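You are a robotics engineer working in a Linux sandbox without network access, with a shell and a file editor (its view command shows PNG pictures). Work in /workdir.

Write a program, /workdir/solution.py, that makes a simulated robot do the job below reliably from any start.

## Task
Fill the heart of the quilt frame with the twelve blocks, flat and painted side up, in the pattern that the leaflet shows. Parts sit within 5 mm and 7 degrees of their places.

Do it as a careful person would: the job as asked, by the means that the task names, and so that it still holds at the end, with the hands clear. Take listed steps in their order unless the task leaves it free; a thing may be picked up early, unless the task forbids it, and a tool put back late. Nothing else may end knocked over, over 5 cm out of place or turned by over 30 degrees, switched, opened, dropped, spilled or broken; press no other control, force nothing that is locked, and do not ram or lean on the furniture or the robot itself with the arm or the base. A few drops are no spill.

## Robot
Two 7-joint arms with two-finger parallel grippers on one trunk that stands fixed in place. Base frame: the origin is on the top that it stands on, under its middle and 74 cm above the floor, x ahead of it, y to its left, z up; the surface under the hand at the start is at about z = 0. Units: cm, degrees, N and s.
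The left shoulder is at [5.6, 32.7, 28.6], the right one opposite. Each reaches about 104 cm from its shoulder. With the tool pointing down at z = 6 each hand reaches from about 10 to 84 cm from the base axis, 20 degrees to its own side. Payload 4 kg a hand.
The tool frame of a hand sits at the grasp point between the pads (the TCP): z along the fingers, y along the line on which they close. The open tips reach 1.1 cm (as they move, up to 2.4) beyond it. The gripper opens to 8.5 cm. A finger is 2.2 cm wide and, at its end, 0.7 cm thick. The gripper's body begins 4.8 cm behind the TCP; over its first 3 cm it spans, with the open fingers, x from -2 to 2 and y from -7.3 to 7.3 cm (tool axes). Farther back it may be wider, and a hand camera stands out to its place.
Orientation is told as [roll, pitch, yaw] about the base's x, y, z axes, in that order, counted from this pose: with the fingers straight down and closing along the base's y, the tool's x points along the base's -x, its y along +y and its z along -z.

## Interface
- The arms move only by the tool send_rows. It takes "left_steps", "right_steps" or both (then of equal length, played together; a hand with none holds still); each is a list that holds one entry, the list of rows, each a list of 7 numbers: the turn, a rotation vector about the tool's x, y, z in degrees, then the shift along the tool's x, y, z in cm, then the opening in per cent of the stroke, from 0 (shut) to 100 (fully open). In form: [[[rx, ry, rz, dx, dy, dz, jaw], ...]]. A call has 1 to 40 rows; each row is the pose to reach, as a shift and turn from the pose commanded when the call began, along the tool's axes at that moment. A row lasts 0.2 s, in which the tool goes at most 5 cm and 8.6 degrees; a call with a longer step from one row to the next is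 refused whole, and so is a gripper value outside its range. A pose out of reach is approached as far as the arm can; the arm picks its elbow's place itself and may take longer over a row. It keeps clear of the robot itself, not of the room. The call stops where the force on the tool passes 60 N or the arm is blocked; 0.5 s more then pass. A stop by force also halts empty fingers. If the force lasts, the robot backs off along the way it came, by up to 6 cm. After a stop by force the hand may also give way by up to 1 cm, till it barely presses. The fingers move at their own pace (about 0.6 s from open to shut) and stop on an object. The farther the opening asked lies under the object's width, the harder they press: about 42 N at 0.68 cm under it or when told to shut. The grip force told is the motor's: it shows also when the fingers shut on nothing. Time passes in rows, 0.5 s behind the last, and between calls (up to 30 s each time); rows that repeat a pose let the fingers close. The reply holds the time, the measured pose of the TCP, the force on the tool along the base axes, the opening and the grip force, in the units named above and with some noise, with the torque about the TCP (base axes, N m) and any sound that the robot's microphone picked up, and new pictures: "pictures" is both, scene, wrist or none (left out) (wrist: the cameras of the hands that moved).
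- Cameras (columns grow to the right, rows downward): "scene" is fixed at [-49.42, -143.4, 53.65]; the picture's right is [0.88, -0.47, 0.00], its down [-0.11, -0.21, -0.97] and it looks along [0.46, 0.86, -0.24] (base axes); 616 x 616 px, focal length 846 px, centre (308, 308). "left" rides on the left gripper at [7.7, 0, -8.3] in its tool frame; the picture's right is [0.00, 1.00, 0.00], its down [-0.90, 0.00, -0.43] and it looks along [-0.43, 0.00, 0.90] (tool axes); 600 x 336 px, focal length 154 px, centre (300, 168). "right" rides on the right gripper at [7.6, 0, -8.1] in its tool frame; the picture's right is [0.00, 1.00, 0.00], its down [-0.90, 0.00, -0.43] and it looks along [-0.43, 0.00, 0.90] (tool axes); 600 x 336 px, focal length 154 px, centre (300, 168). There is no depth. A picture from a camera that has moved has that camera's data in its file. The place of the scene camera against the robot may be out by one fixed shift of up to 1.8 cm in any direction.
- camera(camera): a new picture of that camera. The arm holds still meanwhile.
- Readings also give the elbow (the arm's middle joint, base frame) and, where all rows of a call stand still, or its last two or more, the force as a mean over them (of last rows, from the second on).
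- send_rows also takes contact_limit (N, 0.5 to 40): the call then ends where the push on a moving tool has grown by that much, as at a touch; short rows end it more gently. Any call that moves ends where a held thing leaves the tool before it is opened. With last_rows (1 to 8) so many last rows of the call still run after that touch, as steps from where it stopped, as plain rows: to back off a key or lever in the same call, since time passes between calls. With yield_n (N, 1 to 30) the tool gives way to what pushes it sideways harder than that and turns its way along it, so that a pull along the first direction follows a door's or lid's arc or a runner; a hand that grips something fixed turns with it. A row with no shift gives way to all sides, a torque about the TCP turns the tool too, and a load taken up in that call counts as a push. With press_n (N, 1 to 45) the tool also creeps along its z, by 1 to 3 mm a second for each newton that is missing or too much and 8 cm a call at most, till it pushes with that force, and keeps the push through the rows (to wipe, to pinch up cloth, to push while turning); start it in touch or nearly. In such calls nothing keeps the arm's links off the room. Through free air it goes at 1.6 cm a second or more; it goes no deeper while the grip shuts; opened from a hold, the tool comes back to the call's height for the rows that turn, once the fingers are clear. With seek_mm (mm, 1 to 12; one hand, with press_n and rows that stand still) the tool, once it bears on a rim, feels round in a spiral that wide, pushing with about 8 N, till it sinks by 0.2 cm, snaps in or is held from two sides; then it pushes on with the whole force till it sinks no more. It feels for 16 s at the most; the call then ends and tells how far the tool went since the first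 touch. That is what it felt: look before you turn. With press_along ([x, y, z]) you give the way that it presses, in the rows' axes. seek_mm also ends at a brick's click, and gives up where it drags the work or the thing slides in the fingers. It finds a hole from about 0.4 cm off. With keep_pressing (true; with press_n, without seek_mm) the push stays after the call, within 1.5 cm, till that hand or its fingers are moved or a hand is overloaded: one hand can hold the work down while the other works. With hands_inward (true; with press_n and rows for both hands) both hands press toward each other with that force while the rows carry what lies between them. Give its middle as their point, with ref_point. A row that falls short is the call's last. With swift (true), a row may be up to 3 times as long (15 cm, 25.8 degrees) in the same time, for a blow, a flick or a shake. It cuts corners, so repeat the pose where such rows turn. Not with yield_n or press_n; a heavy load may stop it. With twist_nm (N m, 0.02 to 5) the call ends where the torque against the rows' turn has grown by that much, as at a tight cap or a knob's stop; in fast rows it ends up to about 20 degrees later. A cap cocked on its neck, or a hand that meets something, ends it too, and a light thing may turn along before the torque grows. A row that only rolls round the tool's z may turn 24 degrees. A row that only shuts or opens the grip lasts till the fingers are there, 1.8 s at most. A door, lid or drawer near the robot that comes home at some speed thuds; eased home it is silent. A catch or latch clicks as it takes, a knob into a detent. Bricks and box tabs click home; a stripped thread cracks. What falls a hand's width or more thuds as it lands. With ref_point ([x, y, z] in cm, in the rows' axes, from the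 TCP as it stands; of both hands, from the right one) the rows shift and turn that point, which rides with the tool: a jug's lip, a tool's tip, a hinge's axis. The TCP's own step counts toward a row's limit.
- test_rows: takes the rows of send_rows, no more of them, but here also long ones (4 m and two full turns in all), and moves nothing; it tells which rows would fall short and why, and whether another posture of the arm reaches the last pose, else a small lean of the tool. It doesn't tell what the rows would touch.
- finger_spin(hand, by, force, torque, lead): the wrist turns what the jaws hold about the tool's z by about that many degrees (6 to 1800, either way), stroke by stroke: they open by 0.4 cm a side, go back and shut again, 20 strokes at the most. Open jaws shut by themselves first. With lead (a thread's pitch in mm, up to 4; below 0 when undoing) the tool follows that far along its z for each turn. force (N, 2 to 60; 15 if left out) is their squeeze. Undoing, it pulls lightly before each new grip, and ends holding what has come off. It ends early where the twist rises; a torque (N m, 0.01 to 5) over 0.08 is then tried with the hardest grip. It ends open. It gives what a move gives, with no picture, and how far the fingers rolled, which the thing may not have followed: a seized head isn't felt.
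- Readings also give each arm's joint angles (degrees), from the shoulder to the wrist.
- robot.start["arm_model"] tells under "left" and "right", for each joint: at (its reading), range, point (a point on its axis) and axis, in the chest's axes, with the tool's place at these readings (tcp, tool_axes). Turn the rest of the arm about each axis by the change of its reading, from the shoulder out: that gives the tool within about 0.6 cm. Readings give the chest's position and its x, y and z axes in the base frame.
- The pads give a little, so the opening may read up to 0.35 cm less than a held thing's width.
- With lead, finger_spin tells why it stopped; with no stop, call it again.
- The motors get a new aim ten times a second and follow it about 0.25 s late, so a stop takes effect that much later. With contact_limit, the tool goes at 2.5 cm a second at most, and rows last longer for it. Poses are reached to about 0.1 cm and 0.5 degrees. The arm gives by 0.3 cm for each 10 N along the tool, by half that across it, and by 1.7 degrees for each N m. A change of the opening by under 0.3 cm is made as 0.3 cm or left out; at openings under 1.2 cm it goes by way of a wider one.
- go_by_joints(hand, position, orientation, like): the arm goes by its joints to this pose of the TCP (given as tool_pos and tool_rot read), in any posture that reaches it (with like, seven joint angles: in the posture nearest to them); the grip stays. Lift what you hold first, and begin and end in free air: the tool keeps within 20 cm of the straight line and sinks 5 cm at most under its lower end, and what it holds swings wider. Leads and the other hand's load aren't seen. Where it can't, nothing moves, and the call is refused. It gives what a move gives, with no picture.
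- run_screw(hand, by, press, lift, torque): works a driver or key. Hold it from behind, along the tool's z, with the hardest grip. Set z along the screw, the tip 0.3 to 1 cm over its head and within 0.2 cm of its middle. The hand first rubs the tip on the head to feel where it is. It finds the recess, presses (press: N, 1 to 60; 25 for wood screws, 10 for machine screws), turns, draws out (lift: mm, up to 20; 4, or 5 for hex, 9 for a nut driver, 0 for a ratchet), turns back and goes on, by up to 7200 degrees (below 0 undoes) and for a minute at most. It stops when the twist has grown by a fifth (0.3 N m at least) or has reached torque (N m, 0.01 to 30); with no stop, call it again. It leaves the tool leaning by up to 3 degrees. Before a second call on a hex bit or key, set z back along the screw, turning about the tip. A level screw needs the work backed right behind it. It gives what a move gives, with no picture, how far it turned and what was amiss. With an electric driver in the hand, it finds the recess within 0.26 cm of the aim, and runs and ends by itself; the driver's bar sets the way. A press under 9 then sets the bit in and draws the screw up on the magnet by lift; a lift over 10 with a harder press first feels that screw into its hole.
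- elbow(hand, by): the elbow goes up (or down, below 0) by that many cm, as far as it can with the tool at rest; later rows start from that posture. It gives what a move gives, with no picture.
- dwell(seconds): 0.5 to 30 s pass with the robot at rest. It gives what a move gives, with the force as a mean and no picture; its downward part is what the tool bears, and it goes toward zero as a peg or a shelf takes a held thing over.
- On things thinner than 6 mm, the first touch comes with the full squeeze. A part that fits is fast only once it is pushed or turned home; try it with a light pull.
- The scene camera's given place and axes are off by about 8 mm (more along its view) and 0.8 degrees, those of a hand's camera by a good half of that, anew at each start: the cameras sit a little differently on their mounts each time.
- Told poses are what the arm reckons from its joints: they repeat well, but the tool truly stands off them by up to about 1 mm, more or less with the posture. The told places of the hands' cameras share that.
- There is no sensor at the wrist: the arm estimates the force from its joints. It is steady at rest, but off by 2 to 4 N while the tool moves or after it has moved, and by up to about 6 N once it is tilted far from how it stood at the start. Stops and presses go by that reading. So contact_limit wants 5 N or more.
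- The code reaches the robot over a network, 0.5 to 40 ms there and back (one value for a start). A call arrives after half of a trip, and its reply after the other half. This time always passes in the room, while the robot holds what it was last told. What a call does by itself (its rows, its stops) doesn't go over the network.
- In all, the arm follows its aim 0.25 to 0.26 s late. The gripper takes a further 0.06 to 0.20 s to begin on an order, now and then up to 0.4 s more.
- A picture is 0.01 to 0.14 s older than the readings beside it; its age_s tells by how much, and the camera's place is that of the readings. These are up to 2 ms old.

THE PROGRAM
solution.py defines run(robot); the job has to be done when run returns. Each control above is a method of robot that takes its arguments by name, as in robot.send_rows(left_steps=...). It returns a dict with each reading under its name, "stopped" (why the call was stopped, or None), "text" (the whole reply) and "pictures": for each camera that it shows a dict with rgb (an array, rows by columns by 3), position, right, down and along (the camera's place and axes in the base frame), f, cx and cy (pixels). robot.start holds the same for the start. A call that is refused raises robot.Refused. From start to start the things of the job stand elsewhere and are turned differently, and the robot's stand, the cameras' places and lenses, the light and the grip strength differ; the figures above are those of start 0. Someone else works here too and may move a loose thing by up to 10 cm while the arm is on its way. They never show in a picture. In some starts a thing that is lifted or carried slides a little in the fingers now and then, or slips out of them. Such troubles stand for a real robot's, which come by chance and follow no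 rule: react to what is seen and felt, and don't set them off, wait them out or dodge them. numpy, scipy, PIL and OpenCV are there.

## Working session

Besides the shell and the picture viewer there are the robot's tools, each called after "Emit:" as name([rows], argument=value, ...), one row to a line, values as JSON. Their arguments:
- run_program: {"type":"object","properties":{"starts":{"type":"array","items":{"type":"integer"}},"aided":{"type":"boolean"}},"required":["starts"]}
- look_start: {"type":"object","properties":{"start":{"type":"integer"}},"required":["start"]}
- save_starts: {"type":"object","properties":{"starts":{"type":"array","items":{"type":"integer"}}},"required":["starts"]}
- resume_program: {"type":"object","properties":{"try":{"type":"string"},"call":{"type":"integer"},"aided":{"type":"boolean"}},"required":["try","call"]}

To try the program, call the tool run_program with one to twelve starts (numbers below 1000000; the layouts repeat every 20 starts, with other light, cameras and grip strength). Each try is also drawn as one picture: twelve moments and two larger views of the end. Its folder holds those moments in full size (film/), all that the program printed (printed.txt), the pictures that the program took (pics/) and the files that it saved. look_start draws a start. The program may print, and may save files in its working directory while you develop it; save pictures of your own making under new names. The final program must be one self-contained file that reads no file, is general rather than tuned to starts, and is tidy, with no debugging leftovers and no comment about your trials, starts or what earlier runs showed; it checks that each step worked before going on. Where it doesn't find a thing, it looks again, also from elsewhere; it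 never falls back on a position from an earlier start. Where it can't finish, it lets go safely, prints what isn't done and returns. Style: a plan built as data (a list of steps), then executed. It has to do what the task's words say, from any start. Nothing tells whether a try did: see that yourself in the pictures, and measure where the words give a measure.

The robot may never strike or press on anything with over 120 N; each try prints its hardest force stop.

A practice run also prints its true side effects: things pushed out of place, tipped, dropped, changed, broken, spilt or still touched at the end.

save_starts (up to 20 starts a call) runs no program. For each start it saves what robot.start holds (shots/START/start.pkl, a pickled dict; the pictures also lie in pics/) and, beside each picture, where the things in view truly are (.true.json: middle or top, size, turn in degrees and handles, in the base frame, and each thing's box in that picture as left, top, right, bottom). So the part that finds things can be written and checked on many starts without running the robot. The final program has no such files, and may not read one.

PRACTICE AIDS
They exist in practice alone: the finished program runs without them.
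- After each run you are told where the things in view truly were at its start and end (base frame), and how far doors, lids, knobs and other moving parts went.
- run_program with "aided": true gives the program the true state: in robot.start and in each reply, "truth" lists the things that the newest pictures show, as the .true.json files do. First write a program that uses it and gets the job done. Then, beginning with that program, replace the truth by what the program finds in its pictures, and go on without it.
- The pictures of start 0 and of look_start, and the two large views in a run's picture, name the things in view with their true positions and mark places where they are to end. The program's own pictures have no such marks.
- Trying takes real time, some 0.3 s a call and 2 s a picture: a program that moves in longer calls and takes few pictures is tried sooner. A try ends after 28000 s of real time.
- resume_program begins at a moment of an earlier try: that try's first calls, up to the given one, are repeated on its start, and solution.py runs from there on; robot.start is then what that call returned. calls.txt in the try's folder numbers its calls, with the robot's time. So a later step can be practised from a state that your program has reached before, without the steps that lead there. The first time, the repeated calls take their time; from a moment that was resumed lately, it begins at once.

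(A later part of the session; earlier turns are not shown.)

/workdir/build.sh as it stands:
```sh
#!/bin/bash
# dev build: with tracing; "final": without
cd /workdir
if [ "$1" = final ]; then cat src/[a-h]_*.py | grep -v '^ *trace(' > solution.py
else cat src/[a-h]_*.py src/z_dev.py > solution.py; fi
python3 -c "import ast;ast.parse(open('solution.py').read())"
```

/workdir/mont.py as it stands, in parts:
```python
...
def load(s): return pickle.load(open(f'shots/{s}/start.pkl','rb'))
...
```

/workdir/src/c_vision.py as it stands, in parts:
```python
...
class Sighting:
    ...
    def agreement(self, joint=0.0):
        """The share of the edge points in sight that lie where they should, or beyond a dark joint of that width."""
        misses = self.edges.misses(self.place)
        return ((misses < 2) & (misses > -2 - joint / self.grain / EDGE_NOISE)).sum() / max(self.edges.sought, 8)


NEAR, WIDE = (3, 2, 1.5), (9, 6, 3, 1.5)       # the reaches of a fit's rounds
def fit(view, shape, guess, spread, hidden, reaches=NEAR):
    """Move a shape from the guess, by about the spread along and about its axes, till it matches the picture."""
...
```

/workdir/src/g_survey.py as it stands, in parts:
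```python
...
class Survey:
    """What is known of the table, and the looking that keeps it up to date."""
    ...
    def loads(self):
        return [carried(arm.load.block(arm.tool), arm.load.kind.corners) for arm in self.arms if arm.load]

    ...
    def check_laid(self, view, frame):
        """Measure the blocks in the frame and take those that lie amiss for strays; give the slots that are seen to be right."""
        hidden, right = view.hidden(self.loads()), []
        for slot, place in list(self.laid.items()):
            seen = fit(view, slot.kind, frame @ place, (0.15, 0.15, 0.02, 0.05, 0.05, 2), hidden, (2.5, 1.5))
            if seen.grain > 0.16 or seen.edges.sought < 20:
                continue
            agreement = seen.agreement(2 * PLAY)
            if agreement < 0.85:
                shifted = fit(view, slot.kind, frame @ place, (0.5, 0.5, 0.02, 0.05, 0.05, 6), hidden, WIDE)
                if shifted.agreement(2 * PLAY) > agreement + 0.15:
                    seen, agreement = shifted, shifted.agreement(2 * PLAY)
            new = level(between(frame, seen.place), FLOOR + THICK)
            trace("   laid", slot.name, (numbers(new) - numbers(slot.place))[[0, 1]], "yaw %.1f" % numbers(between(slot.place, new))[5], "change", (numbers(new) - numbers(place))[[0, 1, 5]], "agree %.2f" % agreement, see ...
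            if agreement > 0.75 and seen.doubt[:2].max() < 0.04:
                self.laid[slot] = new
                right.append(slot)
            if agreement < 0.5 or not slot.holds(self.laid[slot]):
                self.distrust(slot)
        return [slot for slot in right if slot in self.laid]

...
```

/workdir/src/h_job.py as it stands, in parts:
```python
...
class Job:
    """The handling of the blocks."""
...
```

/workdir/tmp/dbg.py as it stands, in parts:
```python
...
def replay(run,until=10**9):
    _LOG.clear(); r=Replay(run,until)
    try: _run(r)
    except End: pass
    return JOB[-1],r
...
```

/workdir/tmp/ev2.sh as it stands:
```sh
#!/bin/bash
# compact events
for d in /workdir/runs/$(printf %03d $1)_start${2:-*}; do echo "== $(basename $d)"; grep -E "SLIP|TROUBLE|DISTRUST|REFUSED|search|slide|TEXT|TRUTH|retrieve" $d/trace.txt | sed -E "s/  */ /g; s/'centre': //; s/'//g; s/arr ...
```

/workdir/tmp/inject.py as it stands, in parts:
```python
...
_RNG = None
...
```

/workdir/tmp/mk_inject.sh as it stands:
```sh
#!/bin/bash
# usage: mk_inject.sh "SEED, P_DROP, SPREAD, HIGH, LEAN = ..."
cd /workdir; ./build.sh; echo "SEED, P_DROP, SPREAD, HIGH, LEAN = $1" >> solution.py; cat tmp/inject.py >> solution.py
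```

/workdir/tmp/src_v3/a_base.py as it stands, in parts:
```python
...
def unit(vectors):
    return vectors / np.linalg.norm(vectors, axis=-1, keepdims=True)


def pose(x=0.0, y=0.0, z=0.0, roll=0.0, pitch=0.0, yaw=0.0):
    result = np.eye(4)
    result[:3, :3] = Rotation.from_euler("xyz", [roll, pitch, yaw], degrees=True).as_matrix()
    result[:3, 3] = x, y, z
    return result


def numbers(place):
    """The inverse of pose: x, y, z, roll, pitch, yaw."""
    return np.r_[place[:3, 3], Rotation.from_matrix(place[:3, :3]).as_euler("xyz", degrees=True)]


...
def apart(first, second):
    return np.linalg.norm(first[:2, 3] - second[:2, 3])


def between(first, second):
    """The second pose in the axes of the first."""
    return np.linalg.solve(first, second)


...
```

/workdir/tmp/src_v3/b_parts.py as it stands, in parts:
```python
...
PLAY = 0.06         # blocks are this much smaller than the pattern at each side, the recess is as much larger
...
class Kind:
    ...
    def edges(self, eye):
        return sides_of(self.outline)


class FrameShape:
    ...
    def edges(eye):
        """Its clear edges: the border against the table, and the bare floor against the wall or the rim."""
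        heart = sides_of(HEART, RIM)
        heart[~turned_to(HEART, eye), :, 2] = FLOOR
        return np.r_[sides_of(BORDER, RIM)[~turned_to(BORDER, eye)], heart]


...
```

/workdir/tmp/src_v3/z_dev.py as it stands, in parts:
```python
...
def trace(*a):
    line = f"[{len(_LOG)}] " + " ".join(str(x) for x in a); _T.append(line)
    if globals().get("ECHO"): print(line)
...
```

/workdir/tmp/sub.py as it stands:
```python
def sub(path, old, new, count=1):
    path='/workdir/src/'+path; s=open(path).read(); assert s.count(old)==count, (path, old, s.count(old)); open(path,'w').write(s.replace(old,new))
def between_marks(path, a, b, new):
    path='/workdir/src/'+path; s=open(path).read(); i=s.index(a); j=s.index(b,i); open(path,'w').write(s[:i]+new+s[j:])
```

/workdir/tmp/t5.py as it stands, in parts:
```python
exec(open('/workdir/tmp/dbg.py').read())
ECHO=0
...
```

```bash
cd /workdir && export OMP_NUM_THREADS=1 OPENBLAS_NUM_THREADS=1; cat > tmp/q.py <<'E'
exec(open('/workdir/tmp/dbg.py').read())
SEEN=[]
_cl=Survey.check_laid
def cl(s,view,frame):
    r=_cl(s,view,frame); SEEN.append((view,frame,{k:s.laid[k] for k in r},view.hidden(s.loads()))); return r
Survey.check_laid=cl
rng=np.random.default_rng(0)
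for run in ((19,31),(19,38)):
    job,r=replay(run)
res=Counter()
for view,frame,laid,hidden in SEEN:
    for slot,place in laid.items():
        for d in (0.3,0.5,0.8,1.2):
            way=unit(rng.normal(size=2)) if rng.random()<0.5 else np.array([rng.choice([-1,1]),0])
            guess=place@pose(*way*d)
            seen=fit(view,slot.kind,frame@guess,(0.15,0.15,0.02,0.05,0.05,2),hidden,(2.5,1.5)); ag=seen.agreement(2*PLAY)
            if seen.edges.sought<20: continue
            if ag<0.85:
                sh=fit(view,slot.kind,frame@guess,(0.5,0.5,0.02,0.05,0.05,6),hidden,WIDE)
                if sh.agreement(2*PLAY)>ag+0.15: seen,ag=sh,sh.agreement(2*PLAY)
            err=apart(between(frame,seen.place),place)
            conf=ag>0.75 and seen.doubt[:2].max()<0.04
            res[d,'right' if conf and err<0.2 else f'WRONG {slot.kind.name}' if conf else 'distrust' if ag<0.6 else 'open']+=1
for k in sorted(res): print(k,res[k])
E
python3 tmp/q.py
```

```text
All twelve blocks lie in the heart.
All twelve blocks lie in the heart.
(0.3, 'WRONG red square') 1
(0.3, 'right') 231
(0.5, 'WRONG pink long wedge') 1
(0.5, 'WRONG red square') 4
(0.5, 'WRONG teal wide slant') 1
(0.5, 'WRONG white square') 1
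(0.5, 'open') 1
(0.5, 'right') 223
(0.8, 'WRONG pink long wedge') 5
(0.8, 'WRONG red square') 4
(0.8, 'WRONG teal wide slant') 2
(0.8, 'WRONG white square') 2
(0.8, 'distrust') 1
(0.8, 'open') 1
(0.8, 'right') 213
(1.2, 'WRONG pink long wedge') 2
(1.2, 'WRONG red square') 1
(1.2, 'WRONG teal wide slant') 1
(1.2, 'distrust') 28
(1.2, 'open') 5
(1.2, 'right') 184
```

```bash
cd /workdir && python3 - <<'E'
exec(open('/workdir/tmp/sub.py').read())
sub('g_survey.py','if agreement < 0.85:','if agreement < 0.9:')
sub('g_survey.py','> agreement + 0.15:','> agreement + 0.1:')
sub('g_survey.py','if agreement < 0.5 or','if agreement < 0.6 or')
import glob,re,numpy as np
for f in sorted(glob.glob('/workdir/runs/01[3469]_*/trace.txt')):
    L=open(f).read().split('\n')
    for i,l in enumerate(L):
        m=re.search(r'SLIPPED the (.*) block has left the fingers \[(.*)\]',l)
        if m:
            spot=np.array(m[2].split(),float); call=L[i-1].split()[2]
            n=[x for x in L[i:] if re.search(r'\] +(rough|block '+m[1]+r') \[',x)]
            p=np.array(re.search(r'(?:rough|block [a-z ]*) \[(.*?)\]',n[0])[1].split(),float) if n else None
            print(f[14:-10],m[1],call,spot,None if p is None else (np.linalg.norm(p[:2]-spot).round(1),p[2:] if len(p)>3 else ''))
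E
```

```text
014_start22 white square OFF [27.67 31.31] (np.float64(2.2), '')
014_start22 teal wide slant go_by_joints [ 44.  -20.8] (np.float64(0.5), array([  1.59,  -2.06,  -1.04, -79.08]))
014_start22 teal wide slant send_rows [ 43.45 -20.62] (np.float64(0.3), '')
014_start24 red square go_by_joints [39.01  5.54] (np.float64(30.8), '')
014_start24 white square send_rows [ 41.37 -11.98] (np.float64(0.5), '')
014_start28 pink long wedge OFF [31.2  14.47] (np.float64(0.3), array([ 4.67, -3.08, -4.42,  2.54]))
014_start28 pink long wedge send_rows [31.21 14.2 ] (np.float64(0.2), array([ 4.7 , -1.29, -4.04,  6.68]))
016_start24 white square send_rows [36.85 41.12] (np.float64(0.3), array([  1.78,   0.61,   0.41, -45.26]))
016_start32 red square OFF [43.58 -7.74] (np.float64(4.9), '')
016_start32 red square OFF [42.   -7.56] (np.float64(2.3), '')
016_start32 red short wedge OFF [ 42.78 -10.03] (np.float64(2.0), '')
019_start20 teal wide slant send_rows [ 26.6  -18.74] (np.float64(0.3), '')
019_start23 white square OFF [37.59 -0.71] (np.float64(2.3), array([  3.88, 129.69,  -0.21, -99.92]))
019_start23 teal wide slant send_rows [41.77 40.65] (np.float64(3.1), '')
019_start34 pink slim slant OFF [48.25 55.2 ] (np.float64(3.6), array([  1.04, -92.21,   0.  , -84.18]))
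```

```bash
cd /workdir && cat >> tmp/inject.py <<'E'
_pick = Job.pick
def _sliding_pick(self, arm, grip, place):
    _pick(self, arm, grip, place)
    if _RNG.random() < 0.2:
        off = pose(_RNG.normal(0, 0.3), 0, _RNG.uniform(0, 0.25), pitch=_RNG.normal(0, 4))
        arm.load.place = off @ arm.load.place
        trace("TEXT INJECTED SLIDE", numbers(off))
Job.pick = _sliding_pick
E
tmp/mk_inject.sh "3, 0.45, 4, 3, 15"
```

```text
(no output)
```

Emit:
run_program(starts=[2,10,13,16], aided=true)

```text
start 2: the program ran to its end; ended at 1091 s after 519 calls; force stops 0; side effects: none; picture: runs/020_start2/film.png
truly, at the start (base frame, cm): quilt frame middle [24.6, 2.3, 1.8], turned 79.0 degrees; pink long wedge block middle [41.9, -24.7, 0.9], turned 90.0 degrees; pink long wedge block middle [41.8, 24.0, 0.9], turned 144.0 degrees; teal wide slant block middle [45.9, 42.1, 0.9], turned -112.0 degrees; teal wide slant block middle [16.0, -36.9, 0.9], turned 92.0 degrees; red short wedge block middle [32.8, -34.3, 0.9], turned 171.0 degrees; red short wedge block middle [25.6, 25.4, 0.9], turned 76.0 degrees; pink slim slant block middle [31.7, -18.7, 0.9], turned 24.0 degrees; pink slim slant block middle [56.5, 34.5, 0.9], turned 22.0 degrees; red square block middle [17.2, 35.1, 0.9], turned 112.0 degrees; white square block middle [49.3, -18.6, 0.9], turned 29.0 degrees; white square block middle [25.0, 35.4, 0.9], turned -98.0 degrees; red square block middle [33.0, -27.5, 0.9], turned -65.0 degrees; leaflet middle [61.6, 7.9, 13.3], turned -89.0 degrees
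truly, at the end (base frame, cm): quilt frame middle [24.6, 2.3, 1.8], turned 79.0 degrees; pink long wedge block middle [27.8, 5.4, 3.5], turned 124.0 degrees; pink long wedge block middle [26.3, -1.8, 3.5], turned 34.0 degrees; teal wide slant block middle [20.3, -1.8, 3.5], turned -56.0 degrees; teal wide slant block middle [22.1, 7.6, 3.5], turned -146.0 degrees; red short wedge block middle [18.4, -5.0, 3.5], turned 124.0 degrees; red short wedge block middle [21.7, 11.3, 3.5], turned 34.0 degrees; pink slim slant block middle [16.8, 0.0, 3.5], turned 79.0 degrees; pink slim slant block middle [18.3, 7.1, 3.5], turned 81.0 degrees; red square block middle [21.2, 2.9, 3.5], turned -146.0 degrees; white square block middle [24.0, 4.9, 3.5], turned 124.0 degrees; white square block middle [23.1, 0.1, 3.5], turned 124.0 degrees; red square block middle [25.8, 2.1, 3.5], turned -146.0 degrees; white arrow shaft middle [35.8, -54.0, 1.2], turned 0.0 degrees; white arrow feather middle [40.0, -45.1, 0.5], turned 8.0 degrees; brown arrow head middle [28.9, -46.3, 0.5], turned -15.0 degrees
All twelve blocks lie in the heart.
cpu 127

start 10: the program ran to its end; ended at 1259 s after 560 calls; force stops 0; side effects: none; picture: runs/020_start10/film.png
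truly, at the start (base frame, cm): quilt frame middle [20.5, 9.7, 1.8], turned -87.0 degrees; pink long wedge block middle [36.3, -32.4, 0.9], turned 166.0 degrees; pink long wedge block middle [1.9, 49.9, 0.9], turned -16.0 degrees; teal wide slant block middle [36.1, 46.6, 0.9], turned -117.0 degrees; teal wide slant block middle [12.7, -7.3, 0.9], turned 170.0 degrees; red short wedge block middle [29.3, -17.5, 0.9], turned 106.0 degrees; red short wedge block middle [1.6, 22.7, 0.9], turned -21.0 degrees; pink slim slant block middle [14.3, -15.8, 0.9], turned 120.0 degrees; pink slim slant block middle [27.1, 43.1, 0.9], turned -11.0 degrees; red square block middle [21.2, 26.6, 0.9], turned -86.0 degrees; white square block middle [7.2, -21.8, 0.9], turned 121.0 degrees; white square block middle [29.9, 35.3, 0.9], turned 160.0 degrees; red square block middle [46.1, -20.3, 0.9], turned 38.0 degrees; leaflet middle [44.3, 6.5, 13.3], turned -90.0 degrees
truly, at the end (base frame, cm): quilt frame middle [20.5, 9.7, 1.8], turned -87.0 degrees; pink long wedge block middle [18.1, 6.0, 3.5], turned -42.0 degrees; pink long wedge block middle [17.8, 13.3, 3.5], turned -132.0 degrees; teal wide slant block middle [23.7, 14.5, 3.5], turned -42.0 degrees; teal wide slant block middle [24.1, 5.3, 3.5], turned -133.0 degrees; red short wedge block middle [24.7, 18.2, 3.5], turned -41.0 degrees; red short wedge block middle [25.6, 1.8, 3.5], turned -132.0 degrees; pink slim slant block middle [27.3, 13.7, 3.5], turned -87.0 degrees; pink slim slant block middle [27.7, 6.5, 3.5], turned -85.0 degrees; red square block middle [19.1, 9.6, 3.5], turned -41.0 degrees; white square block middle [21.3, 12.1, 3.5], turned -41.0 degrees; white square block middle [21.6, 7.4,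 3.5], turned 48.0 degrees; red square block middle [23.8, 9.9, 3.5], turned 48.0 degrees; white arrow shaft middle [25.8, -49.0, 1.2], turned 0.0 degrees; white arrow feather middle [30.0, -40.1, 0.5], turned 8.0 degrees; round sign middle [25.8, -66.5, 2.1], turned -90.0 degrees
All twelve blocks lie in the heart.
cpu 108

start 13: the program ran to its end; ended at 1334 s after 598 calls; force stops 0; side effects: none; picture: runs/020_start13/film.png
truly, at the start (base frame, cm): quilt frame middle [36.0, 2.9, 1.8], turned -84.0 degrees; pink long wedge block middle [54.6, -18.8, 0.9], turned -9.0 degrees; pink long wedge block middle [41.7, 21.3, 0.9], turned 179.0 degrees; teal wide slant block middle [17.2, 42.5, 0.9], turned 2.0 degrees; teal wide slant block middle [14.2, -12.0, 0.9], turned 0.0 degrees; red short wedge block middle [36.8, -22.6, 0.9], turned 91.0 degrees; red short wedge block middle [26.5, 28.0, 0.9], turned 169.0 degrees; pink slim slant block middle [20.8, -34.8, 0.9], turned -59.0 degrees; pink slim slant block middle [32.2, 41.7, 0.9], turned -114.0 degrees; red square block middle [29.0, 20.8, 0.9], turned -3.0 degrees; white square block middle [32.2, -33.2, 0.9], turned -105.0 degrees; white square block middle [38.7, 29.4, 0.9], turned -60.0 degrees; red square block middle [43.6, -17.2, 0.9], turned 77.0 degrees; leaflet middle [61.7, 7.7, 13.3], turned -89.0 degrees
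truly, at the end (base frame, cm): quilt frame middle [36.0, 2.9, 1.8], turned -84.0 degrees; pink long wedge block middle [33.2, 6.2, 3.5], turned -129.0 degrees; pink long wedge block middle [33.9, -0.9, 3.5], turned -39.0 degrees; teal wide slant block middle [38.9, 7.9, 3.5], turned -39.0 degrees; teal wide slant block middle [39.9, -1.4, 3.5], turned 51.0 degrees; red short wedge block middle [39.6, 11.7, 3.5], turned -38.0 degrees; red short wedge block middle [41.5, -5.0, 3.5], turned -130.0 degrees; pink slim slant block middle [42.7, 7.3, 3.5], turned -85.0 degrees; pink slim slant block middle [43.4, 0.0, 3.5], turned 96.0 degrees; red square block middle [39.4, 3.2, 3.5], turned -129.0 degrees; white square block middle [36.8, 5.3, 3.5], turned -129.0 degrees; red square block middle [34.7, 2.8, 3.5], turned 51.0 degrees; white arrow shaft middle [35.8, -54.0, 1.2], turned 0.0 degrees; white arrow feather middle [40.0, -45.1, 0.5], turned 8.0 degrees; brown arrow head middle [28.9, -46.3, 0.5], turned -15.0 degrees; round sign middle [35.8, -71.5, 2.1], turned -90.0 degrees
All twelve blocks lie in the heart.
cpu 153

start 16: the program ran to its end; ended at 1031 s after 472 calls; force stops 0; side effects: none; picture: runs/020_start16/film.png
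truly, at the start (base frame, cm): quilt frame middle [36.9, 5.2, 1.8], turned -83.0 degrees; pink long wedge block middle [46.9, -20.6, 0.9], turned 92.0 degrees; pink long wedge block middle [41.6, 36.0, 0.9], turned -95.0 degrees; teal wide slant block middle [60.8, 41.1, 0.9], turned -20.0 degrees; teal wide slant block middle [16.9, -26.7, 0.9], turned 86.0 degrees; red short wedge block middle [37.5, -26.2, 0.9], turned 171.0 degrees; red short wedge block middle [33.6, 40.4, 0.9], turned 34.0 degrees; pink slim slant block middle [17.7, -14.6, 0.9], turned 135.0 degrees; pink slim slant block middle [16.0, 19.9, 0.9], turned -80.0 degrees; red square block middle [25.6, 22.5, 0.9], turned 88.0 degrees; white square block middle [20.2, -37.9, 0.9], turned -113.0 degrees; white square block middle [22.3, 35.9, 0.9], turned 173.0 degrees; red square block middle [54.0, -26.5, 0.9], turned 166.0 degrees; leaflet middle [61.9, 6.9, 13.3], turned -88.0 degrees
truly, at the end (base frame, cm): quilt frame middle [36.9, 5.2, 1.8], turned -83.0 degrees; pink long wedge block middle [34.9, 1.4, 3.5], turned -38.0 degrees; pink long wedge block middle [33.9, 8.5, 3.5], turned -128.0 degrees; teal wide slant block middle [39.8, 10.3, 3.5], turned -37.0 degrees; teal wide slant block middle [40.9, 1.0, 3.5], turned 53.0 degrees; red short wedge block middle [40.5, 14.0, 3.5], turned -38.0 degrees; red short wedge block middle [42.6, -2.5, 3.5], turned -128.0 degrees; pink slim slant block middle [43.5, 9.7, 3.5], turned 98.0 degrees; pink slim slant block middle [44.4, 2.5, 3.5], turned -81.0 degrees; red square block middle [35.6, 5.0, 3.5], turned 53.0 degrees; white square block middle [38.3, 3.0, 3.5], turned -127.0 degrees; white square block middle [37.6, 7.7, 3.5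], turned 53.0 degrees; red square block middle [40.3, 5.6, 3.5], turned 52.0 degrees; white arrow shaft middle [35.8, -54.0, 1.2], turned 0.0 degrees; white arrow feather middle [40.0, -45.1, 0.5], turned 8.0 degrees; brown arrow head middle [28.9, -46.3, 0.5], turned -15.0 degrees
solution.py:1907: UserWarning: Gimbal lock detected. Setting third angle to zero since it is not possible to uniquely determine all angles.
  self.retrieve(self.survey.strays[-1])
All twelve blocks lie in the heart.
cpu 88
```

```bash
cd /workdir && tmp/ev2.sh 20 | head -120; cat build.sh; wc -l src/*
```

```text
== 020_start10
[41] search pink long wedge [ 2.4 -42.4]
[45] search pink long wedge [59.6 10.4]
[48] search pink long wedge [ 1.2 45.6]
[52] search pink long wedge [ 59.6 -10.8]
[56] search pink long wedge [58.4 24. ]
[60] search pink long wedge [ 5.6 32. ]
[65] search pink long wedge [ 28.4 -42.8]
[68] search pink long wedge [-12. -4.8]
[71] search pink long wedge [ 6.4 -30. ]
[73] search pink long wedge [13.2 -7.2]
[75] search pink long wedge [34. 45.6]
[79] search pink long wedge [ 30.4 -15.6]
[82] search pink long wedge [31.6 17.6]
[85] search pink long wedge [ 46.4 -19.6]
[88] TROUBLE no pink long wedge block is to be seen
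[88] search pink long wedge [-12. -30.]
[92] search pink long wedge [ 29.6 -31.2]
[95] search pink long wedge [20.4 38.4]
[102] slide left [ 1.71 49.69 1.81] [ 3.91 -2.06 -0. ] [13.52 -3.62 0. ] lean 55
[114] TRUTH {[14.4, 47.0, 0.9], yaw: -16.0, tilt: 0} found None
[139] TEXT INJECTED SLIDE [-0.04 0. 0.22 0. -2.42 0. ]
[144] SLIPPED pink long wedge [13.13 18.53]
[150] TRUTH {[13.6, 18.8, 4.4], yaw: -154.0, tilt: 0} found (([13.54, 19.1 , 4.41]), 2)
[150] retrieve right width 3.2 lean 2 to [ 37.6 -28.8 5. 0. 0. 135. ] cost 47
[282] TEXT INJECTED SLIDE [0.79 0. 0.18 0. 0.08 0. ]
[284] TROUBLE the teal wide slant block has slid in the fingers
[295] TEXT INJECTED SLIDE [-0.48 0. 0.24 0. 3.69 0. ]
[315] TROUBLE the right teal wide slant block meets something on its way in
[326] TEXT INJECTED SLIDE [-0.52 0. 0.03 0. 0.74 0. ]
[328] TROUBLE the teal wide slant block has slid in the fingers
[343] SLIPPED teal wide slant [25.54 10.16]
[349] TRUTH {[26.2, 8.9, 4.9], yaw: 63.0, tilt: 32} found (([26.11, 8.94, 4.96]), 34)
[349] retrieve left width 3.2 lean 33 to [ 23.6 -8.8 5. 0. 0. 135. ] cost 139
[367] TEXT INJECTED SLIDE [-0.52 0. 0.19 0. 3.85 0. ]
[370] TROUBLE the teal wide slant block has slid in the fingers
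[402] TEXT INJECTED SLIDE [-0.4 0. 0.07 0. 7.25 0. ]
[417] DISTRUST left teal wide slant
[425] TRUTH {[23.9, 14.3, 4.0], yaw: -41.0, tilt: 6} found (([23.93, 14.41, 3.83]), 9)
[427] slide right [23.93 14.41 4.74] [0. 0. 0.] [-0.45 0.49 0. ] lean 0
[437] DISTRUST middle red square
[443] TRUTH {[23.8, 9.9, 3.5], yaw: 49.0, tilt: 0} found (([23.8 , 10.03, 3.45]), 1)
[445] slide right [23.8 10.03 4.36] [0. 0. 0.] [0.31 0.02 0. ] lean 0
[458] slide right [ 0.84 22.96 1.78] [0. 0. 0.] [-5.66 -5.66 0. ] lean 12
[468] TRUTH {[-3.5, 17.6, 0.9], yaw: -21.0, tilt: 0} found None
== 020_start13
[45] SLIPPED pink long wedge [ 54.69 -18.67]
[51] TRUTH {[53.6, -20.8, 1.7], yaw: 14.0, tilt: 90} found (([ 53.58, -20.77, 1.42]), 90)
[51] retrieve right width 1.8 lean 1 to [ 24. -21.2 5.63 42.32 0. -90. ] cost 313
[67] TRUTH {[25.5, -21.2, 0.9], yaw: -90.0, tilt: 0} found None
[98] TEXT INJECTED SLIDE [0.3 0. 0.24 0. 2.08 0. ]
[100] TROUBLE the red square block has slid in the fingers
[137] SLIPPED white square [34.39 0.79]
[144] TRUTH {[35.8, 3.5, 5.3], yaw: -115.0, tilt: 0} found (([35.76, 3.49, 5.17]), 0)
[144] retrieve right width 3.2 lean 0 to [ 38.4 23.2 5. 0. 0. -90. ] cost 25
[202] TEXT INJECTED SLIDE [0.62 0. 0.05 0. 2.02 0. ]
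[206] SLIPPED red square [38.46 -3.18]
[212] TRUTH {[42.8, -0.6, 3.5], yaw: 10.0, tilt: 0} found (([42.77, -0.55, 3.47]), 1)
[212] retrieve right width 3.2 lean 14 to [ 36.8 23.2 5. 0. 0. -45. ] cost 24
[229] TEXT INJECTED SLIDE [ 0.21 0. 0.25 0. -6.01 0. ]
[231] TROUBLE the red square block has slid in the fingers
[265] TEXT INJECTED SLIDE [-0.1 0. 0.13 0. -8.79 0. ]
[270] SLIPPED teal wide slant [34.69 0.24]
[276] TRUTH {[37.7, -0.5, 5.3], yaw: 56.0, tilt: 0} found (([37.69, -0.61, 5.15]), 1)
[276] retrieve left width 3.2 lean 1 to [38.8 24.8 5. 0. 0. 90. ] cost 28
[282] TEXT INJECTED SLIDE [-0.43 0. 0.19 0. -4.58 0. ]
[314] slide right [17.12 42.51 1.8 ] [0. 0. 0.] [12.12 -7. 0. ] lean 25
[326] TRUTH {[29.2, 35.4, 0.9], yaw: 1.0, tilt: 0} found None
[333] SLIPPED teal wide slant [36.77 24.8 ]
[337] TRUTH {[36.7, 24.4, 0.9], yaw: -18.0, tilt: 0} found None
[367] TEXT INJECTED SLIDE [-0.08 0. 0.13 0. -1.83 0. ]
[388] TEXT INJECTED SLIDE [ 0.05 0. 0.22 0. -2.13 0. ]
[389] SLIPPED red short wedge [ 40.91 -13.3 ]
[393] TRUTH {[40.5, -15.0, 0.9], yaw: 81.0, tilt: 0} found None
[404] SLIPPED red short wedge [38.61 11.83]
[410] TRUTH {[35.8, 11.4, 5.3], yaw: -20.0, tilt: 0} found (([36.42, 11.12, 5.32]), 2)
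[410] retrieve right width 3.2 lean 13 to [37.6 25.6 5. 0. 0. 45. ] cost 21
[416] TEXT INJECTED SLIDE [ 0.54 0. 0.22 0. -5.39 0. ]
[488] TEXT INJECTED SLIDE [0.12 0. 0.07 0. 3.08 0. ]
[490] TROUBLE the pink slim slant block has slid in the fingers
[505] SLIPPED pink slim slant [45.14 4.95]
[511] TRUTH {[42.7, 5.9, 4.5], yaw: -106.0, tilt: 116} found (([42.74, 6. , 4.37]), 118)
[511] TROUBLE no hand gets at the block
[517] TRUTH {[42.7, 5.9, 4.5], yaw: -106.0, tilt: 116} found (([42.7 , 5.93, 4.39]), 117)
[517] TROUBLE no hand gets at the block
[523] TRUTH {[42.7, 5.9, 4.5], yaw: -106.0, tilt: 116} found (([42.75, 5.96, 4.6 ]), 116)
[525] slide right [42.75 5.96 6.12] [0. 0. 0.] [1.45 0.39 0. ] lean 0
[536] TRUTH {[42.8, 6.0, 4.4], yaw: -97.0, tilt: 108} found (([42.75, 5.93, 4.26]), 110)
[536] TROUBLE no hand gets at the block
[542] TRUTH {[42.8, 6.0, 4.4], yaw: -97.0, tilt: 108} found (([42.89, 6.06, 4.52]), 113)
[543] slide right [42.89 6.06 6.01] [0. 0. 0.] [ 1.45 -0.39 0. ] lean 0
[554] TRUTH {[42.9, 6.2, 4.5], yaw: -91.0, tilt: 84} found (([42.94, 6.2 , 4.75]), 84)
[554] retrieve right width 1.8 lean 17 to [ 36.4 23.2 5.28 44.71 0. 135. ] cost 456
[572] TRUTH {[35.3, 22.2, 0.9], yaw: 136.0, tilt: 0} found None
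== 020_start16
[74] SLIPPED red square [30.19 3.5 ]
[80] TRUTH {[19.2, 6.4, 0.9], yaw: -161.0, tilt: 180} found (([19.17, 6.59, 0.89]), 176)
[80] retrieve right width 3.2 lean 27 to [ 32.8 -15.6 4.84 -45. -90. 0. ] cost 1078
[86] TEXT INJECTED SLIDE [0.18 0. 0.05 0. 1.43 0. ]
[98] TRUTH {[33.4, -16.2, 1.7], yaw: -137.0, tilt: 90} found (([ 33.47, -16.15, 1.62]), 91)
[98] retrieve right width 3.2 lean 31 to [ 44.8 -19.6 5. 0. 0. 45. ] cost 119
[116] TEXT INJECTED SLIDE [-0.17 0. 0.21 0. -0.94 0. ]
[163] SLIPPED white square [36.71 -0.34]
[170] TRUTH {[38.6, 3.2, 3.5], yaw: -130.0, tilt: 0} found (([29.96, -5.24, 4.35]), 178)
[170] retrieve right width 3.2 lean 29 to [ 35.6 -16.4 4.84 -135. 90. 0. ] cost 981
[188] TRUTH {[36.3, -17.1, 1.7], yaw: 46.0, tilt: 90} found (([ 36.31, -16.98, 1.63]), 90)
[188] retrieve right width 3.2 lean 15 to [ 25.6 -14. 5.45 20. 0. -135. ] cost 108
[203] TRUTH {[25.8, -14.2, 0.9], yaw: 45.0, tilt: 0} found None
[349] SLIPPED pink slim slant [41.87 0.89]
[355] TRUTH {[41.6, 2.5, 5.3], yaw: -69.0, tilt: 0} found (([41.57, 2.68, 5.26]), 2)
[355] retrieve right width 2.2 lean 2 to [ 42.8 -14.4 5. 0. 0. 90. ] cost 14
[372] TEXT INJECTED SLIDE [-0.36 0. 0.11 0. 8.53 0. ]
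[375] TROUBLE the pink slim slant block has slid in the fingers
[385] TRUTH {[43.8, -15.0, 0.9], yaw: -85.0, tilt: 0} found None
[391] TEXT INJECTED SLIDE [0.01 0. 0.07 0. 3.42 0. ]
[418] SLIPPED pink slim slant [39.2 1.49]
[425] TRUTH {[37.3, 2.4, 5.3], yaw: 74.0, tilt: 0} found (([37.23, 2.39, 5.27]), 2)
[425] retrieve right width 2.2 lean 2 to [ 39.6 -14.8 5. 0. 0. 45. ] cost 15
[430] TEXT INJECTED SLIDE [-0.24 0. 0.14 0. -2.67 0. ]
[441] TEXT INJECTED SLIDE [-0.45 0. 0.2 0. 1.24 0. ]
#!/bin/bash
# dev build: with tracing; "final": without
cd /workdir
if [ "$1" = final ]; then cat src/[a-h]_*.py | grep -v '^ *trace(' > solution.py
else cat src/[a-h]_*.py src/z_dev.py > solution.py; fi
python3 -c "import ast;ast.parse(open('solution.py').read())"
   122 src/a_base.py
   173 src/b_parts.py
   434 src/c_vision.py
   104 src/d_arm.py
   314 src/e_motion.py
   136 src/f_grips.py
   293 src/g_survey.py
   388 src/h_job.py
    31 src/z_dev.py
  1995 total
```

```bash
cd /workdir && ./build.sh final && wc -l solution.py && sed -n 1,420p solution.py
```

```text
1944 solution.py
import itertools
from collections import Counter
from contextlib import suppress
from dataclasses import dataclass
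from functools import cached_property

import cv2
import numpy as np
from scipy.ndimage import map_coordinates
from scipy.spatial.distance import cdist
from scipy.spatial.transform import Rotation

# ---------------------------------------------------------------- geometry (cm, degrees, 4 x 4 poses)

DOWN = np.diag([-1.0, 1.0, -1.0, 1.0])


class Trouble(Exception):
    """A step did not work; the message says what was seen or felt."""


class NoWay(Trouble):
    """An arm can't get there; nothing was touched."""


class Slipped(Trouble):
    """A block has left the fingers, about over that spot."""

    def __init__(self, kind, spot):
        super().__init__(f"the {kind.name} block has left the fingers")
        self.kind, self.spot = kind, spot


def unit(vectors):
    return vectors / np.linalg.norm(vectors, axis=-1, keepdims=True)


def pose(x=0.0, y=0.0, z=0.0, roll=0.0, pitch=0.0, yaw=0.0):
    result = np.eye(4)
    result[:3, :3] = Rotation.from_euler("xyz", [roll, pitch, yaw], degrees=True).as_matrix()
    result[:3, 3] = x, y, z
    return result


def numbers(place):
    """The inverse of pose: x, y, z, roll, pitch, yaw."""
    return np.r_[place[:3, 3], Rotation.from_matrix(place[:3, :3]).as_euler("xyz", degrees=True)]


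def lifted(place, by):
    return pose(z=by) @ place


def level(place, z):
    """The same x, y and yaw, lying flat at the level z."""
    x, y, _, _, _, yaw = numbers(place)
    return pose(x, y, z, yaw=yaw)


def slope(place):
    """The angle between a pose's z axis and the vertical."""
    return np.degrees(np.arccos(np.clip(place[2, 2], -1, 1)))


def apart(first, second):
    return np.linalg.norm(first[:2, 3] - second[:2, 3])


def between(first, second):
    """The second pose in the axes of the first."""
    return np.linalg.solve(first, second)


def carried(place, points):
    return points @ place[:3, :3].T + place[:3, 3]


def raised(points, z):
    return np.concatenate([points, np.full((*np.shape(points)[:-1], 1), z)], -1)


def normals_of(outline):
    """The outward normals of the sides of an anticlockwise outline."""
    return unit(np.roll(outline, -1, 0) - outline) @ [[0, -1], [1, 0]]


def grown(outline, by):
    normals = normals_of(outline)
    before = np.roll(normals, 1, 0)
    return outline + by * (normals + before) / (1 + (normals * before).sum(1, keepdims=True))


def separation(outline, other, shifts=np.zeros((1, 2))):
    """The gap between two convex outlines, below zero where they overlap, for each shift of the first."""
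    axes = np.r_[normals_of(other), -normals_of(outline)]
    return ((outline @ axes.T).min(0) - (other @ axes.T).max(0) + shifts @ axes.T).max(1)


def centre_of(outline):
    moments = cv2.moments(outline.astype(np.float32))
    return np.array([moments["m10"], moments["m01"]]) / max(moments["m00"], 1e-6)


def rectangle(half_x, half_y):
    return np.array([(-1, -1), (1, -1), (1, 1), (-1, 1)]) * [half_x, half_y]


def prism(outline, low, high):
    return np.r_[raised(outline, low), raised(outline, high)]


def solve(misses, spread):
    """The parameters, each about its spread or less, that make the misses small; outliers count little."""
    spread = np.array(spread, float)
    values = np.zeros(len(spread))
    for tolerance in (30, 8, 3, 1.5, 1, 1):
        miss = misses(values)
        rates = np.stack([(misses(values + step) - miss) * 1e4 for step in np.eye(len(values)) * 1e-4], 1)
        weighted = rates.T / (1 + (miss / tolerance) ** 2)
        firmness = weighted @ rates + np.diag(spread ** -2)
        values -= np.linalg.solve(firmness, weighted @ miss + values / spread ** 2)
    return values, np.sqrt(np.diag(np.linalg.inv(firmness)))


# ---------------------------------------------------------------- the blocks, the frame and the leaflet's pattern

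GRID = 2.4          # the pattern's unit
PLAY = 0.06         # blocks are this much smaller than the pattern at each side, the recess is as much larger
THICK = 1.8         # of a block
RIM, FLOOR = 3.5, 2.65
# The leaflet's steps, as corners on the grid from the heart's tip; a piece off the middle line has a mirror image.
LEAFLET_STEPS = [
    ("pink", "long wedge", [(0, 0), (4, 4), (2, 4), (0, 2)]),
    ("red", "square", [(0, 2), (1, 3), (0, 4), (-1, 3)]),
    ("white", "square", [(0, 4), (1, 3), (2, 4), (1, 5)]),
    ("red", "square", [(0, 4), (1, 5), (0, 6), (-1, 5)]),
    ("teal", "wide slant", [(2, 4), (4, 4), (2, 6), (0, 6)]),
    ("red", "short wedge", [(4, 4), (4, 6), (3, 7), (2, 6)]),
    ("pink", "slim slant", [(0, 6), (2, 6), (3, 7), (1, 7)]),
]


def in_frame(corners):
    return (np.array(corners, float) - [0, 3.5]) * GRID


HEART = grown(in_frame([(0, 0), (4, 4), (4, 6), (3, 7), (1, 7), (0, 6), (-1, 7), (-3, 7), (-4, 6), (-4, 4)]), PLAY)
BORDER = rectangle(12, 11)


def sides_of(outline, z=0.0):
    return raised(np.stack([outline, np.roll(outline, -1, 0)], 1), z)


def turned_to(outline, eye):
    """Which sides of the outline have the eye on their outer side."""
    return ((eye[:2] - outline) * normals_of(outline)).sum(1) > 0


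@dataclass(eq=False)
class Kind:
    """A kind of block. Its origin is on the painted face, midway between the two long sides, which run along x."""
    name: str
    colour: str
    outline: np.ndarray

    @property
    def width(self):
        return np.ptp(self.outline[:, 1])

    @property
    def radius(self):
        return np.linalg.norm(self.outline, axis=1).max()

    @cached_property
    def turns(self):
        """The turns that leave it looking the same."""
        return [turn for turn in (pose(yaw=yaw) for yaw in (0, 90, 180, 270)) if self.has(self.lying(turn))]

    @property
    def corners(self):
        return prism(self.outline, -THICK, 0)

    @cached_property
    def skin(self):
        """Points all over the block, a little under its surface."""
        outline = grown(self.outline, -0.15)
        rings = [np.linspace(a, b, int(np.linalg.norm(b - a) / 0.6) + 1, endpoint=False) for a, b in zip(outline, np.roll(outline, -1, 0))]
        ring = np.concatenate(rings)
        faces = np.r_[ring, ring[::2] * 0.65, ring[::4] * 0.3]
        return np.r_[prism(faces, -THICK, 0), raised(ring, -THICK / 2)]

    @cached_property
    def faces(self):
        """The corners of its faces, anticlockwise from outside."""
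        a, b, c, d = raised(self.outline, 0)
        down = np.array([0, 0, -THICK])
        sides = [(q, p, p + down, q + down) for p, q in ((a, b), (b, c), (c, d), (d, a))]
        return np.array([(a, b, c, d), (d + down, c + down, b + down, a + down), *sides])

    @cached_property
    def patches(self):
        """Its surface in small patches: their middles, their outward normals and their areas."""
        middles, spans = [], []
        for a, b, c, d in self.faces:
            counts = int(max(np.linalg.norm(b - a), np.linalg.norm(c - d)) / 0.6), int(np.linalg.norm(d - a) / 0.6)
            nodes = np.linspace(np.linspace(a, b, counts[0] + 1), np.linspace(d, c, counts[0] + 1), counts[1] + 1)
            middles += list(((nodes[1:, 1:] + nodes[:-1, :-1]) / 2).reshape(-1, 3))
            spans += list(np.cross(nodes[1:, 1:] - nodes[:-1, :-1], nodes[1:, :-1] - nodes[:-1, 1:]).reshape(-1, 3) / 2)
        return np.array(middles), unit(np.array(spans)), np.linalg.norm(spans, axis=1)

    @cached_property
    def borders(self):
        """The borders of its faces in short pieces: their middles, their faces' outward normals and their lengths."""
        pieces = []
        for face in self.faces:
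            normal = unit(np.cross(face[1] - face[0], face[3] - face[0]))
            for a, b in zip(face, np.roll(face, -1, 0)):
                length = np.linalg.norm(b - a)
                count = round(length / 0.6)
                pieces += [(a + (b - a) * (i + 0.5) / count, normal, length / count) for i in range(count)]
        return tuple(map(np.array, zip(*pieces)))

    @cached_property
    def middle(self):
        return np.r_[centre_of(self.outline), -THICK / 2]

    def top(self, place):
        """The point of its surface that is straight above its middle."""
        normals, up = self.patches[1], place[2, :3]
        depths = ((self.corners - self.middle) @ normals.T).max(0)
        return carried(place, self.middle + up / (normals @ up / depths).max())

    def has(self, outline):
        return cdist(outline, self.outline).min(1).max() < 0.01

    def like(self, place, other):
        """The pose that looks the same as the place and is turned most like the other."""
        return max((place @ turn for turn in self.turns), key=lambda same: np.trace(between(same, other)))

    def lowest(self, place):
        return carried(place, self.corners)[:, 2].min()

    def lying(self, place):
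        return carried(place, raised(self.outline, 0))[:, :2]

    def edges(self, eye):
        return sides_of(self.outline)


class FrameShape:
    """The frame. Its origin is under its middle, and the heart's tip points along -y."""
    corners = prism(BORDER, 0, RIM)
    turns = [np.eye(4)]

    @staticmethod
    def edges(eye):
        """Its clear edges: the border against the table, and the bare floor against the wall or the rim."""
        heart = sides_of(HEART, RIM)
        heart[~turned_to(HEART, eye), :, 2] = FLOOR
        return np.r_[sides_of(BORDER, RIM)[~turned_to(BORDER, eye)], heart]


@dataclass(eq=False)
class Slot:
    name: str
    kind: Kind
    place: np.ndarray       # in the frame

    def holds(self, place):
        """Whether a block that lies flat at that place in the frame is well within the task's bounds."""
        return apart(place, self.place) < 0.4 and abs(numbers(between(self.place, place))[5]) < 4.5


def slots_of_pattern():
    slots = []
    for colour, name, corners in LEAFLET_STEPS:
        right = in_frame(corners)
        halves = {"middle": right} if right[:, 0].min() < 0 else {"right": right, "left": right[::-1] * [-1, 1]}
        for half, outline in halves.items():
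            sides = np.roll(outline, -1, 0) - outline
            along = sides[np.argmax(np.linalg.norm(sides, axis=1))]
            turn = pose(yaw=np.degrees(np.arctan2(along[1], along[0])))
            outline = outline @ turn[:2, :2]
            middle = np.array([np.median(outline[:, 0]), outline[:, 1].mean()])
            outline = grown(outline - middle, -PLAY)
            known = [slot.kind for slot in slots if slot.kind.colour == colour and slot.kind.has(outline)]
            kind = known[0] if known else Kind(f"{colour} {name}", colour, outline)
            slots.append(Slot(f"{half} {colour} {name}", kind, turn @ pose(*middle, FLOOR + THICK)))
    return slots


SLOTS = slots_of_pattern()
KINDS = list(dict.fromkeys(slot.kind for slot in SLOTS))
FRAME = FrameShape()


# ---------------------------------------------------------------- pictures

# Colours as log(red / green) and log(blue / green), counted from the table's.
TINTS = [("table", 0.0, 0.0), ("grey", 0.09, 0.09), ("pink", 0.45, 0.24), ("red", 1.25, 0.26), ("red", 0.68, 0.08),
         ("teal", -0.53, 0.11), ("wood", 0.22, -0.15), ("brown", 0.5, -0.35)]
CELL = 0.4          # of the maps of the table
MAP = np.stack(np.meshgrid(np.arange(-12, 100, CELL), np.arange(-90, 120, CELL), indexing="ij"), -1)
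BEARINGS = np.arange(0, 360, 3)
COMPASS = np.stack([np.cos(np.radians(BEARINGS)), np.sin(np.radians(BEARINGS))], 1)
EDGE_NOISE = 0.4    # pixels


def finger_shapes(opening):
    """The corners, in the tool's axes, of the parts of the hand that its own camera sees."""
    inner, tip = opening / 2, np.interp(opening, [0, 3.3, 5.6, 8.5], [2.39, 2.35, 2.25, 1.1])
    parts = [[(1.1, inner, tip), (1.1, inner + 0.8, tip), (1.1, inner + 1.3, tip - 3.8), (1.1, inner, tip - 3.8)],
             [(2.0, inner + 0.1, tip - 3.7), (2.0, inner + 1.5, tip - 3.7), (2.0, 2.2, -7.5), (2.0, 0.7, -7.5)],
             [(1.4, inner + 1.0, tip - 3.5), (1.4, inner + 3.0, tip - 4.2), (1.4, 7.3, -7.5), (1.4, 2.0, -7.5)],
             [(2.6, 0.0, -4.9), (2.6, 3.0, -4.9), (2.6, 3.0, -7.5), (2.6, 0.0, -7.5)]]
    return [np.r_[part, part * [-1, 1, 1]] * [1, side, 1] for part in np.array(parts) for side in (-1, 1)]


def told_place(picture):
    place = pose(*picture["position"])
    place[:3, :3] = Rotation.from_matrix(np.stack([picture[axis] for axis in ("right", "down", "along")], 1)).as_matrix()
    return place


class Camera:
    """A hand's camera: its told place on the tool, how far it sits off that, and how it renders the table's green."""

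    def __init__(self, mount):
        self.mount, self.error = mount, np.eye(4)
        self.calibrated = False
        self.green = None


class View:
    """One picture of a hand's camera."""

    def __init__(self, picture, camera, opening):
        self.camera, self.opening = camera, opening
        self.rgb = picture["rgb"].astype(np.float32)
        self.focal, self.centre = picture["f"], np.array([picture["cx"], picture["cy"]]) - 0.5
        self.told = told_place(picture)
        self.tool = self.told @ np.linalg.inv(camera.mount)
        self.colours = self.sort_colours()

    @property
    def eye(self):
        return self.told @ self.camera.error

    def pixels(self, points, eye=None):
        local = carried(np.linalg.inv(self.eye if eye is None else eye), points)
        return local[..., :2] / np.maximum(local[..., 2:], 0.5) * self.focal + self.centre

    def ground(self, pixels, z):
        """Where the pixels' rays meet the level z."""
        rays = raised((pixels - self.centre) / self.focal, 1) @ self.eye[:3, :3].T
        return self.eye[:2, 3] + rays[..., :2] * (self.eye[2, 3] - z) / np.maximum(-rays[..., 2:], 0.01)

    def grain(self, point):
        """The size of a pixel at that point."""
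        steps = self.pixels(point + np.eye(3)[:2] * 0.1) - self.pixels(point)
        return 0.1 / np.sqrt(max(abs(np.linalg.det(steps)), 1e-9))

    def sort_colours(self):
        shade = np.log(cv2.GaussianBlur(self.rgb, (0, 0), 0.7) + 4)
        light, tint = shade[..., 1], shade[..., [0, 2]] - shade[..., 1:2]
        if self.camera.green is None:
            rough = cv2.GaussianBlur(tint, (0, 0), 3)[:len(tint) // 2].reshape(-1, 2)
            rough = rough[(rough[:, 0] > -0.3) & (rough[:, 0] < 0.1) & (rough[:, 1] > -0.35)]
            self.camera.green = np.median(rough[rough.sum(1) < np.quantile(rough.sum(1), 0.2)], 0)
        tint = tint - self.camera.green
        nearest = np.argmin([((tint - np.float32(entry[1:])) ** 2).sum(-1) for entry in TINTS], 0)
        names = np.array([entry[0] for entry in TINTS])[nearest]
        colours = {name: names == name for name, _, _ in TINTS}
        usual = np.median(light[colours["table"]]) if colours["table"].any() else np.median(light)
        colours["table"] &= (light > usual - 0.9) & (np.linalg.norm(tint, axis=-1) < 0.1)
        table = colours["table"].astype(np.float32)
        nearby = (cv2.blur(light * table, (41, 41)) + 0.01 * usual) / (cv2.blur(table, (41, 41)) + 0.01)
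        colours["white"] = (light > nearby + 0.22) & (np.linalg.norm(tint - TINTS[1][1:], axis=-1) < 0.16)
        colours["dark"] = (light < usual - 0.5) & (colours["grey"] | colours["brown"])
        colours["paper"] = colours["grey"] & ~colours["dark"]
        return colours

    def hidden(self, bodies=(), margin=2):
        """The pixels that the hand or one of the convex bodies covers, and those at the picture's border."""
        mask = np.zeros(self.rgb.shape[:2], np.uint8)
        fingers = [carried(self.tool, shape) for shape in finger_shapes(self.opening)]
        for corners in [*fingers, *bodies]:
            local = carried(np.linalg.inv(self.eye), corners)
            front, back = local[local[:, 2] >= 1], local[local[:, 2] < 1]
            cuts = [a + (b - a) * (a[2] - 1) / (a[2] - b[2]) for a in front for b in back]
            if len(front):
                outline = self.pixels(np.array([*front, *cuts]), np.eye(4))
                cv2.fillConvexPoly(mask, cv2.convexHull(np.round(outline).astype(np.int32)), 1)
        if not self.camera.calibrated:
            mask = cv2.dilate(mask, np.ones((25, 25), np.uint8))
        mask[[0, -1]] = mask[:, [0, -1]] = 1
        return cv2.dilate(mask, np.ones((2 * margin + 1,) * 2, np.uint8)) > 0

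    def chart(self, colour, z, bodies=()):
        """A map of the level z: 1 where this picture shows the colour, -1 where it doesn't, 0 where it can't tell."""
        picture = np.where(self.colours[colour], 1, -1).astype(np.float32) * ~self.hidden(bodies)
        pixels = self.pixels(raised(MAP, z)).astype(np.float32)
        near = np.linalg.norm(MAP - self.eye[:2, 3], axis=-1) < 2.2 * (self.eye[2, 3] - z)
        return cv2.remap(picture, pixels[..., 0], pixels[..., 1], cv2.INTER_LINEAR) * near


@dataclass(eq=False)
class Edges:
    """Points on a thing's edges, in its own axes, with the pixels where a picture has them and the edges' normals."""
    view: View
    points: np.ndarray
    pixels: np.ndarray
    normals: np.ndarray
    sought: int

    def misses(self, place, eye=None):
        return ((self.view.pixels(carried(place, self.points), eye) - self.pixels) * self.normals).sum(1) / EDGE_NOISE
```

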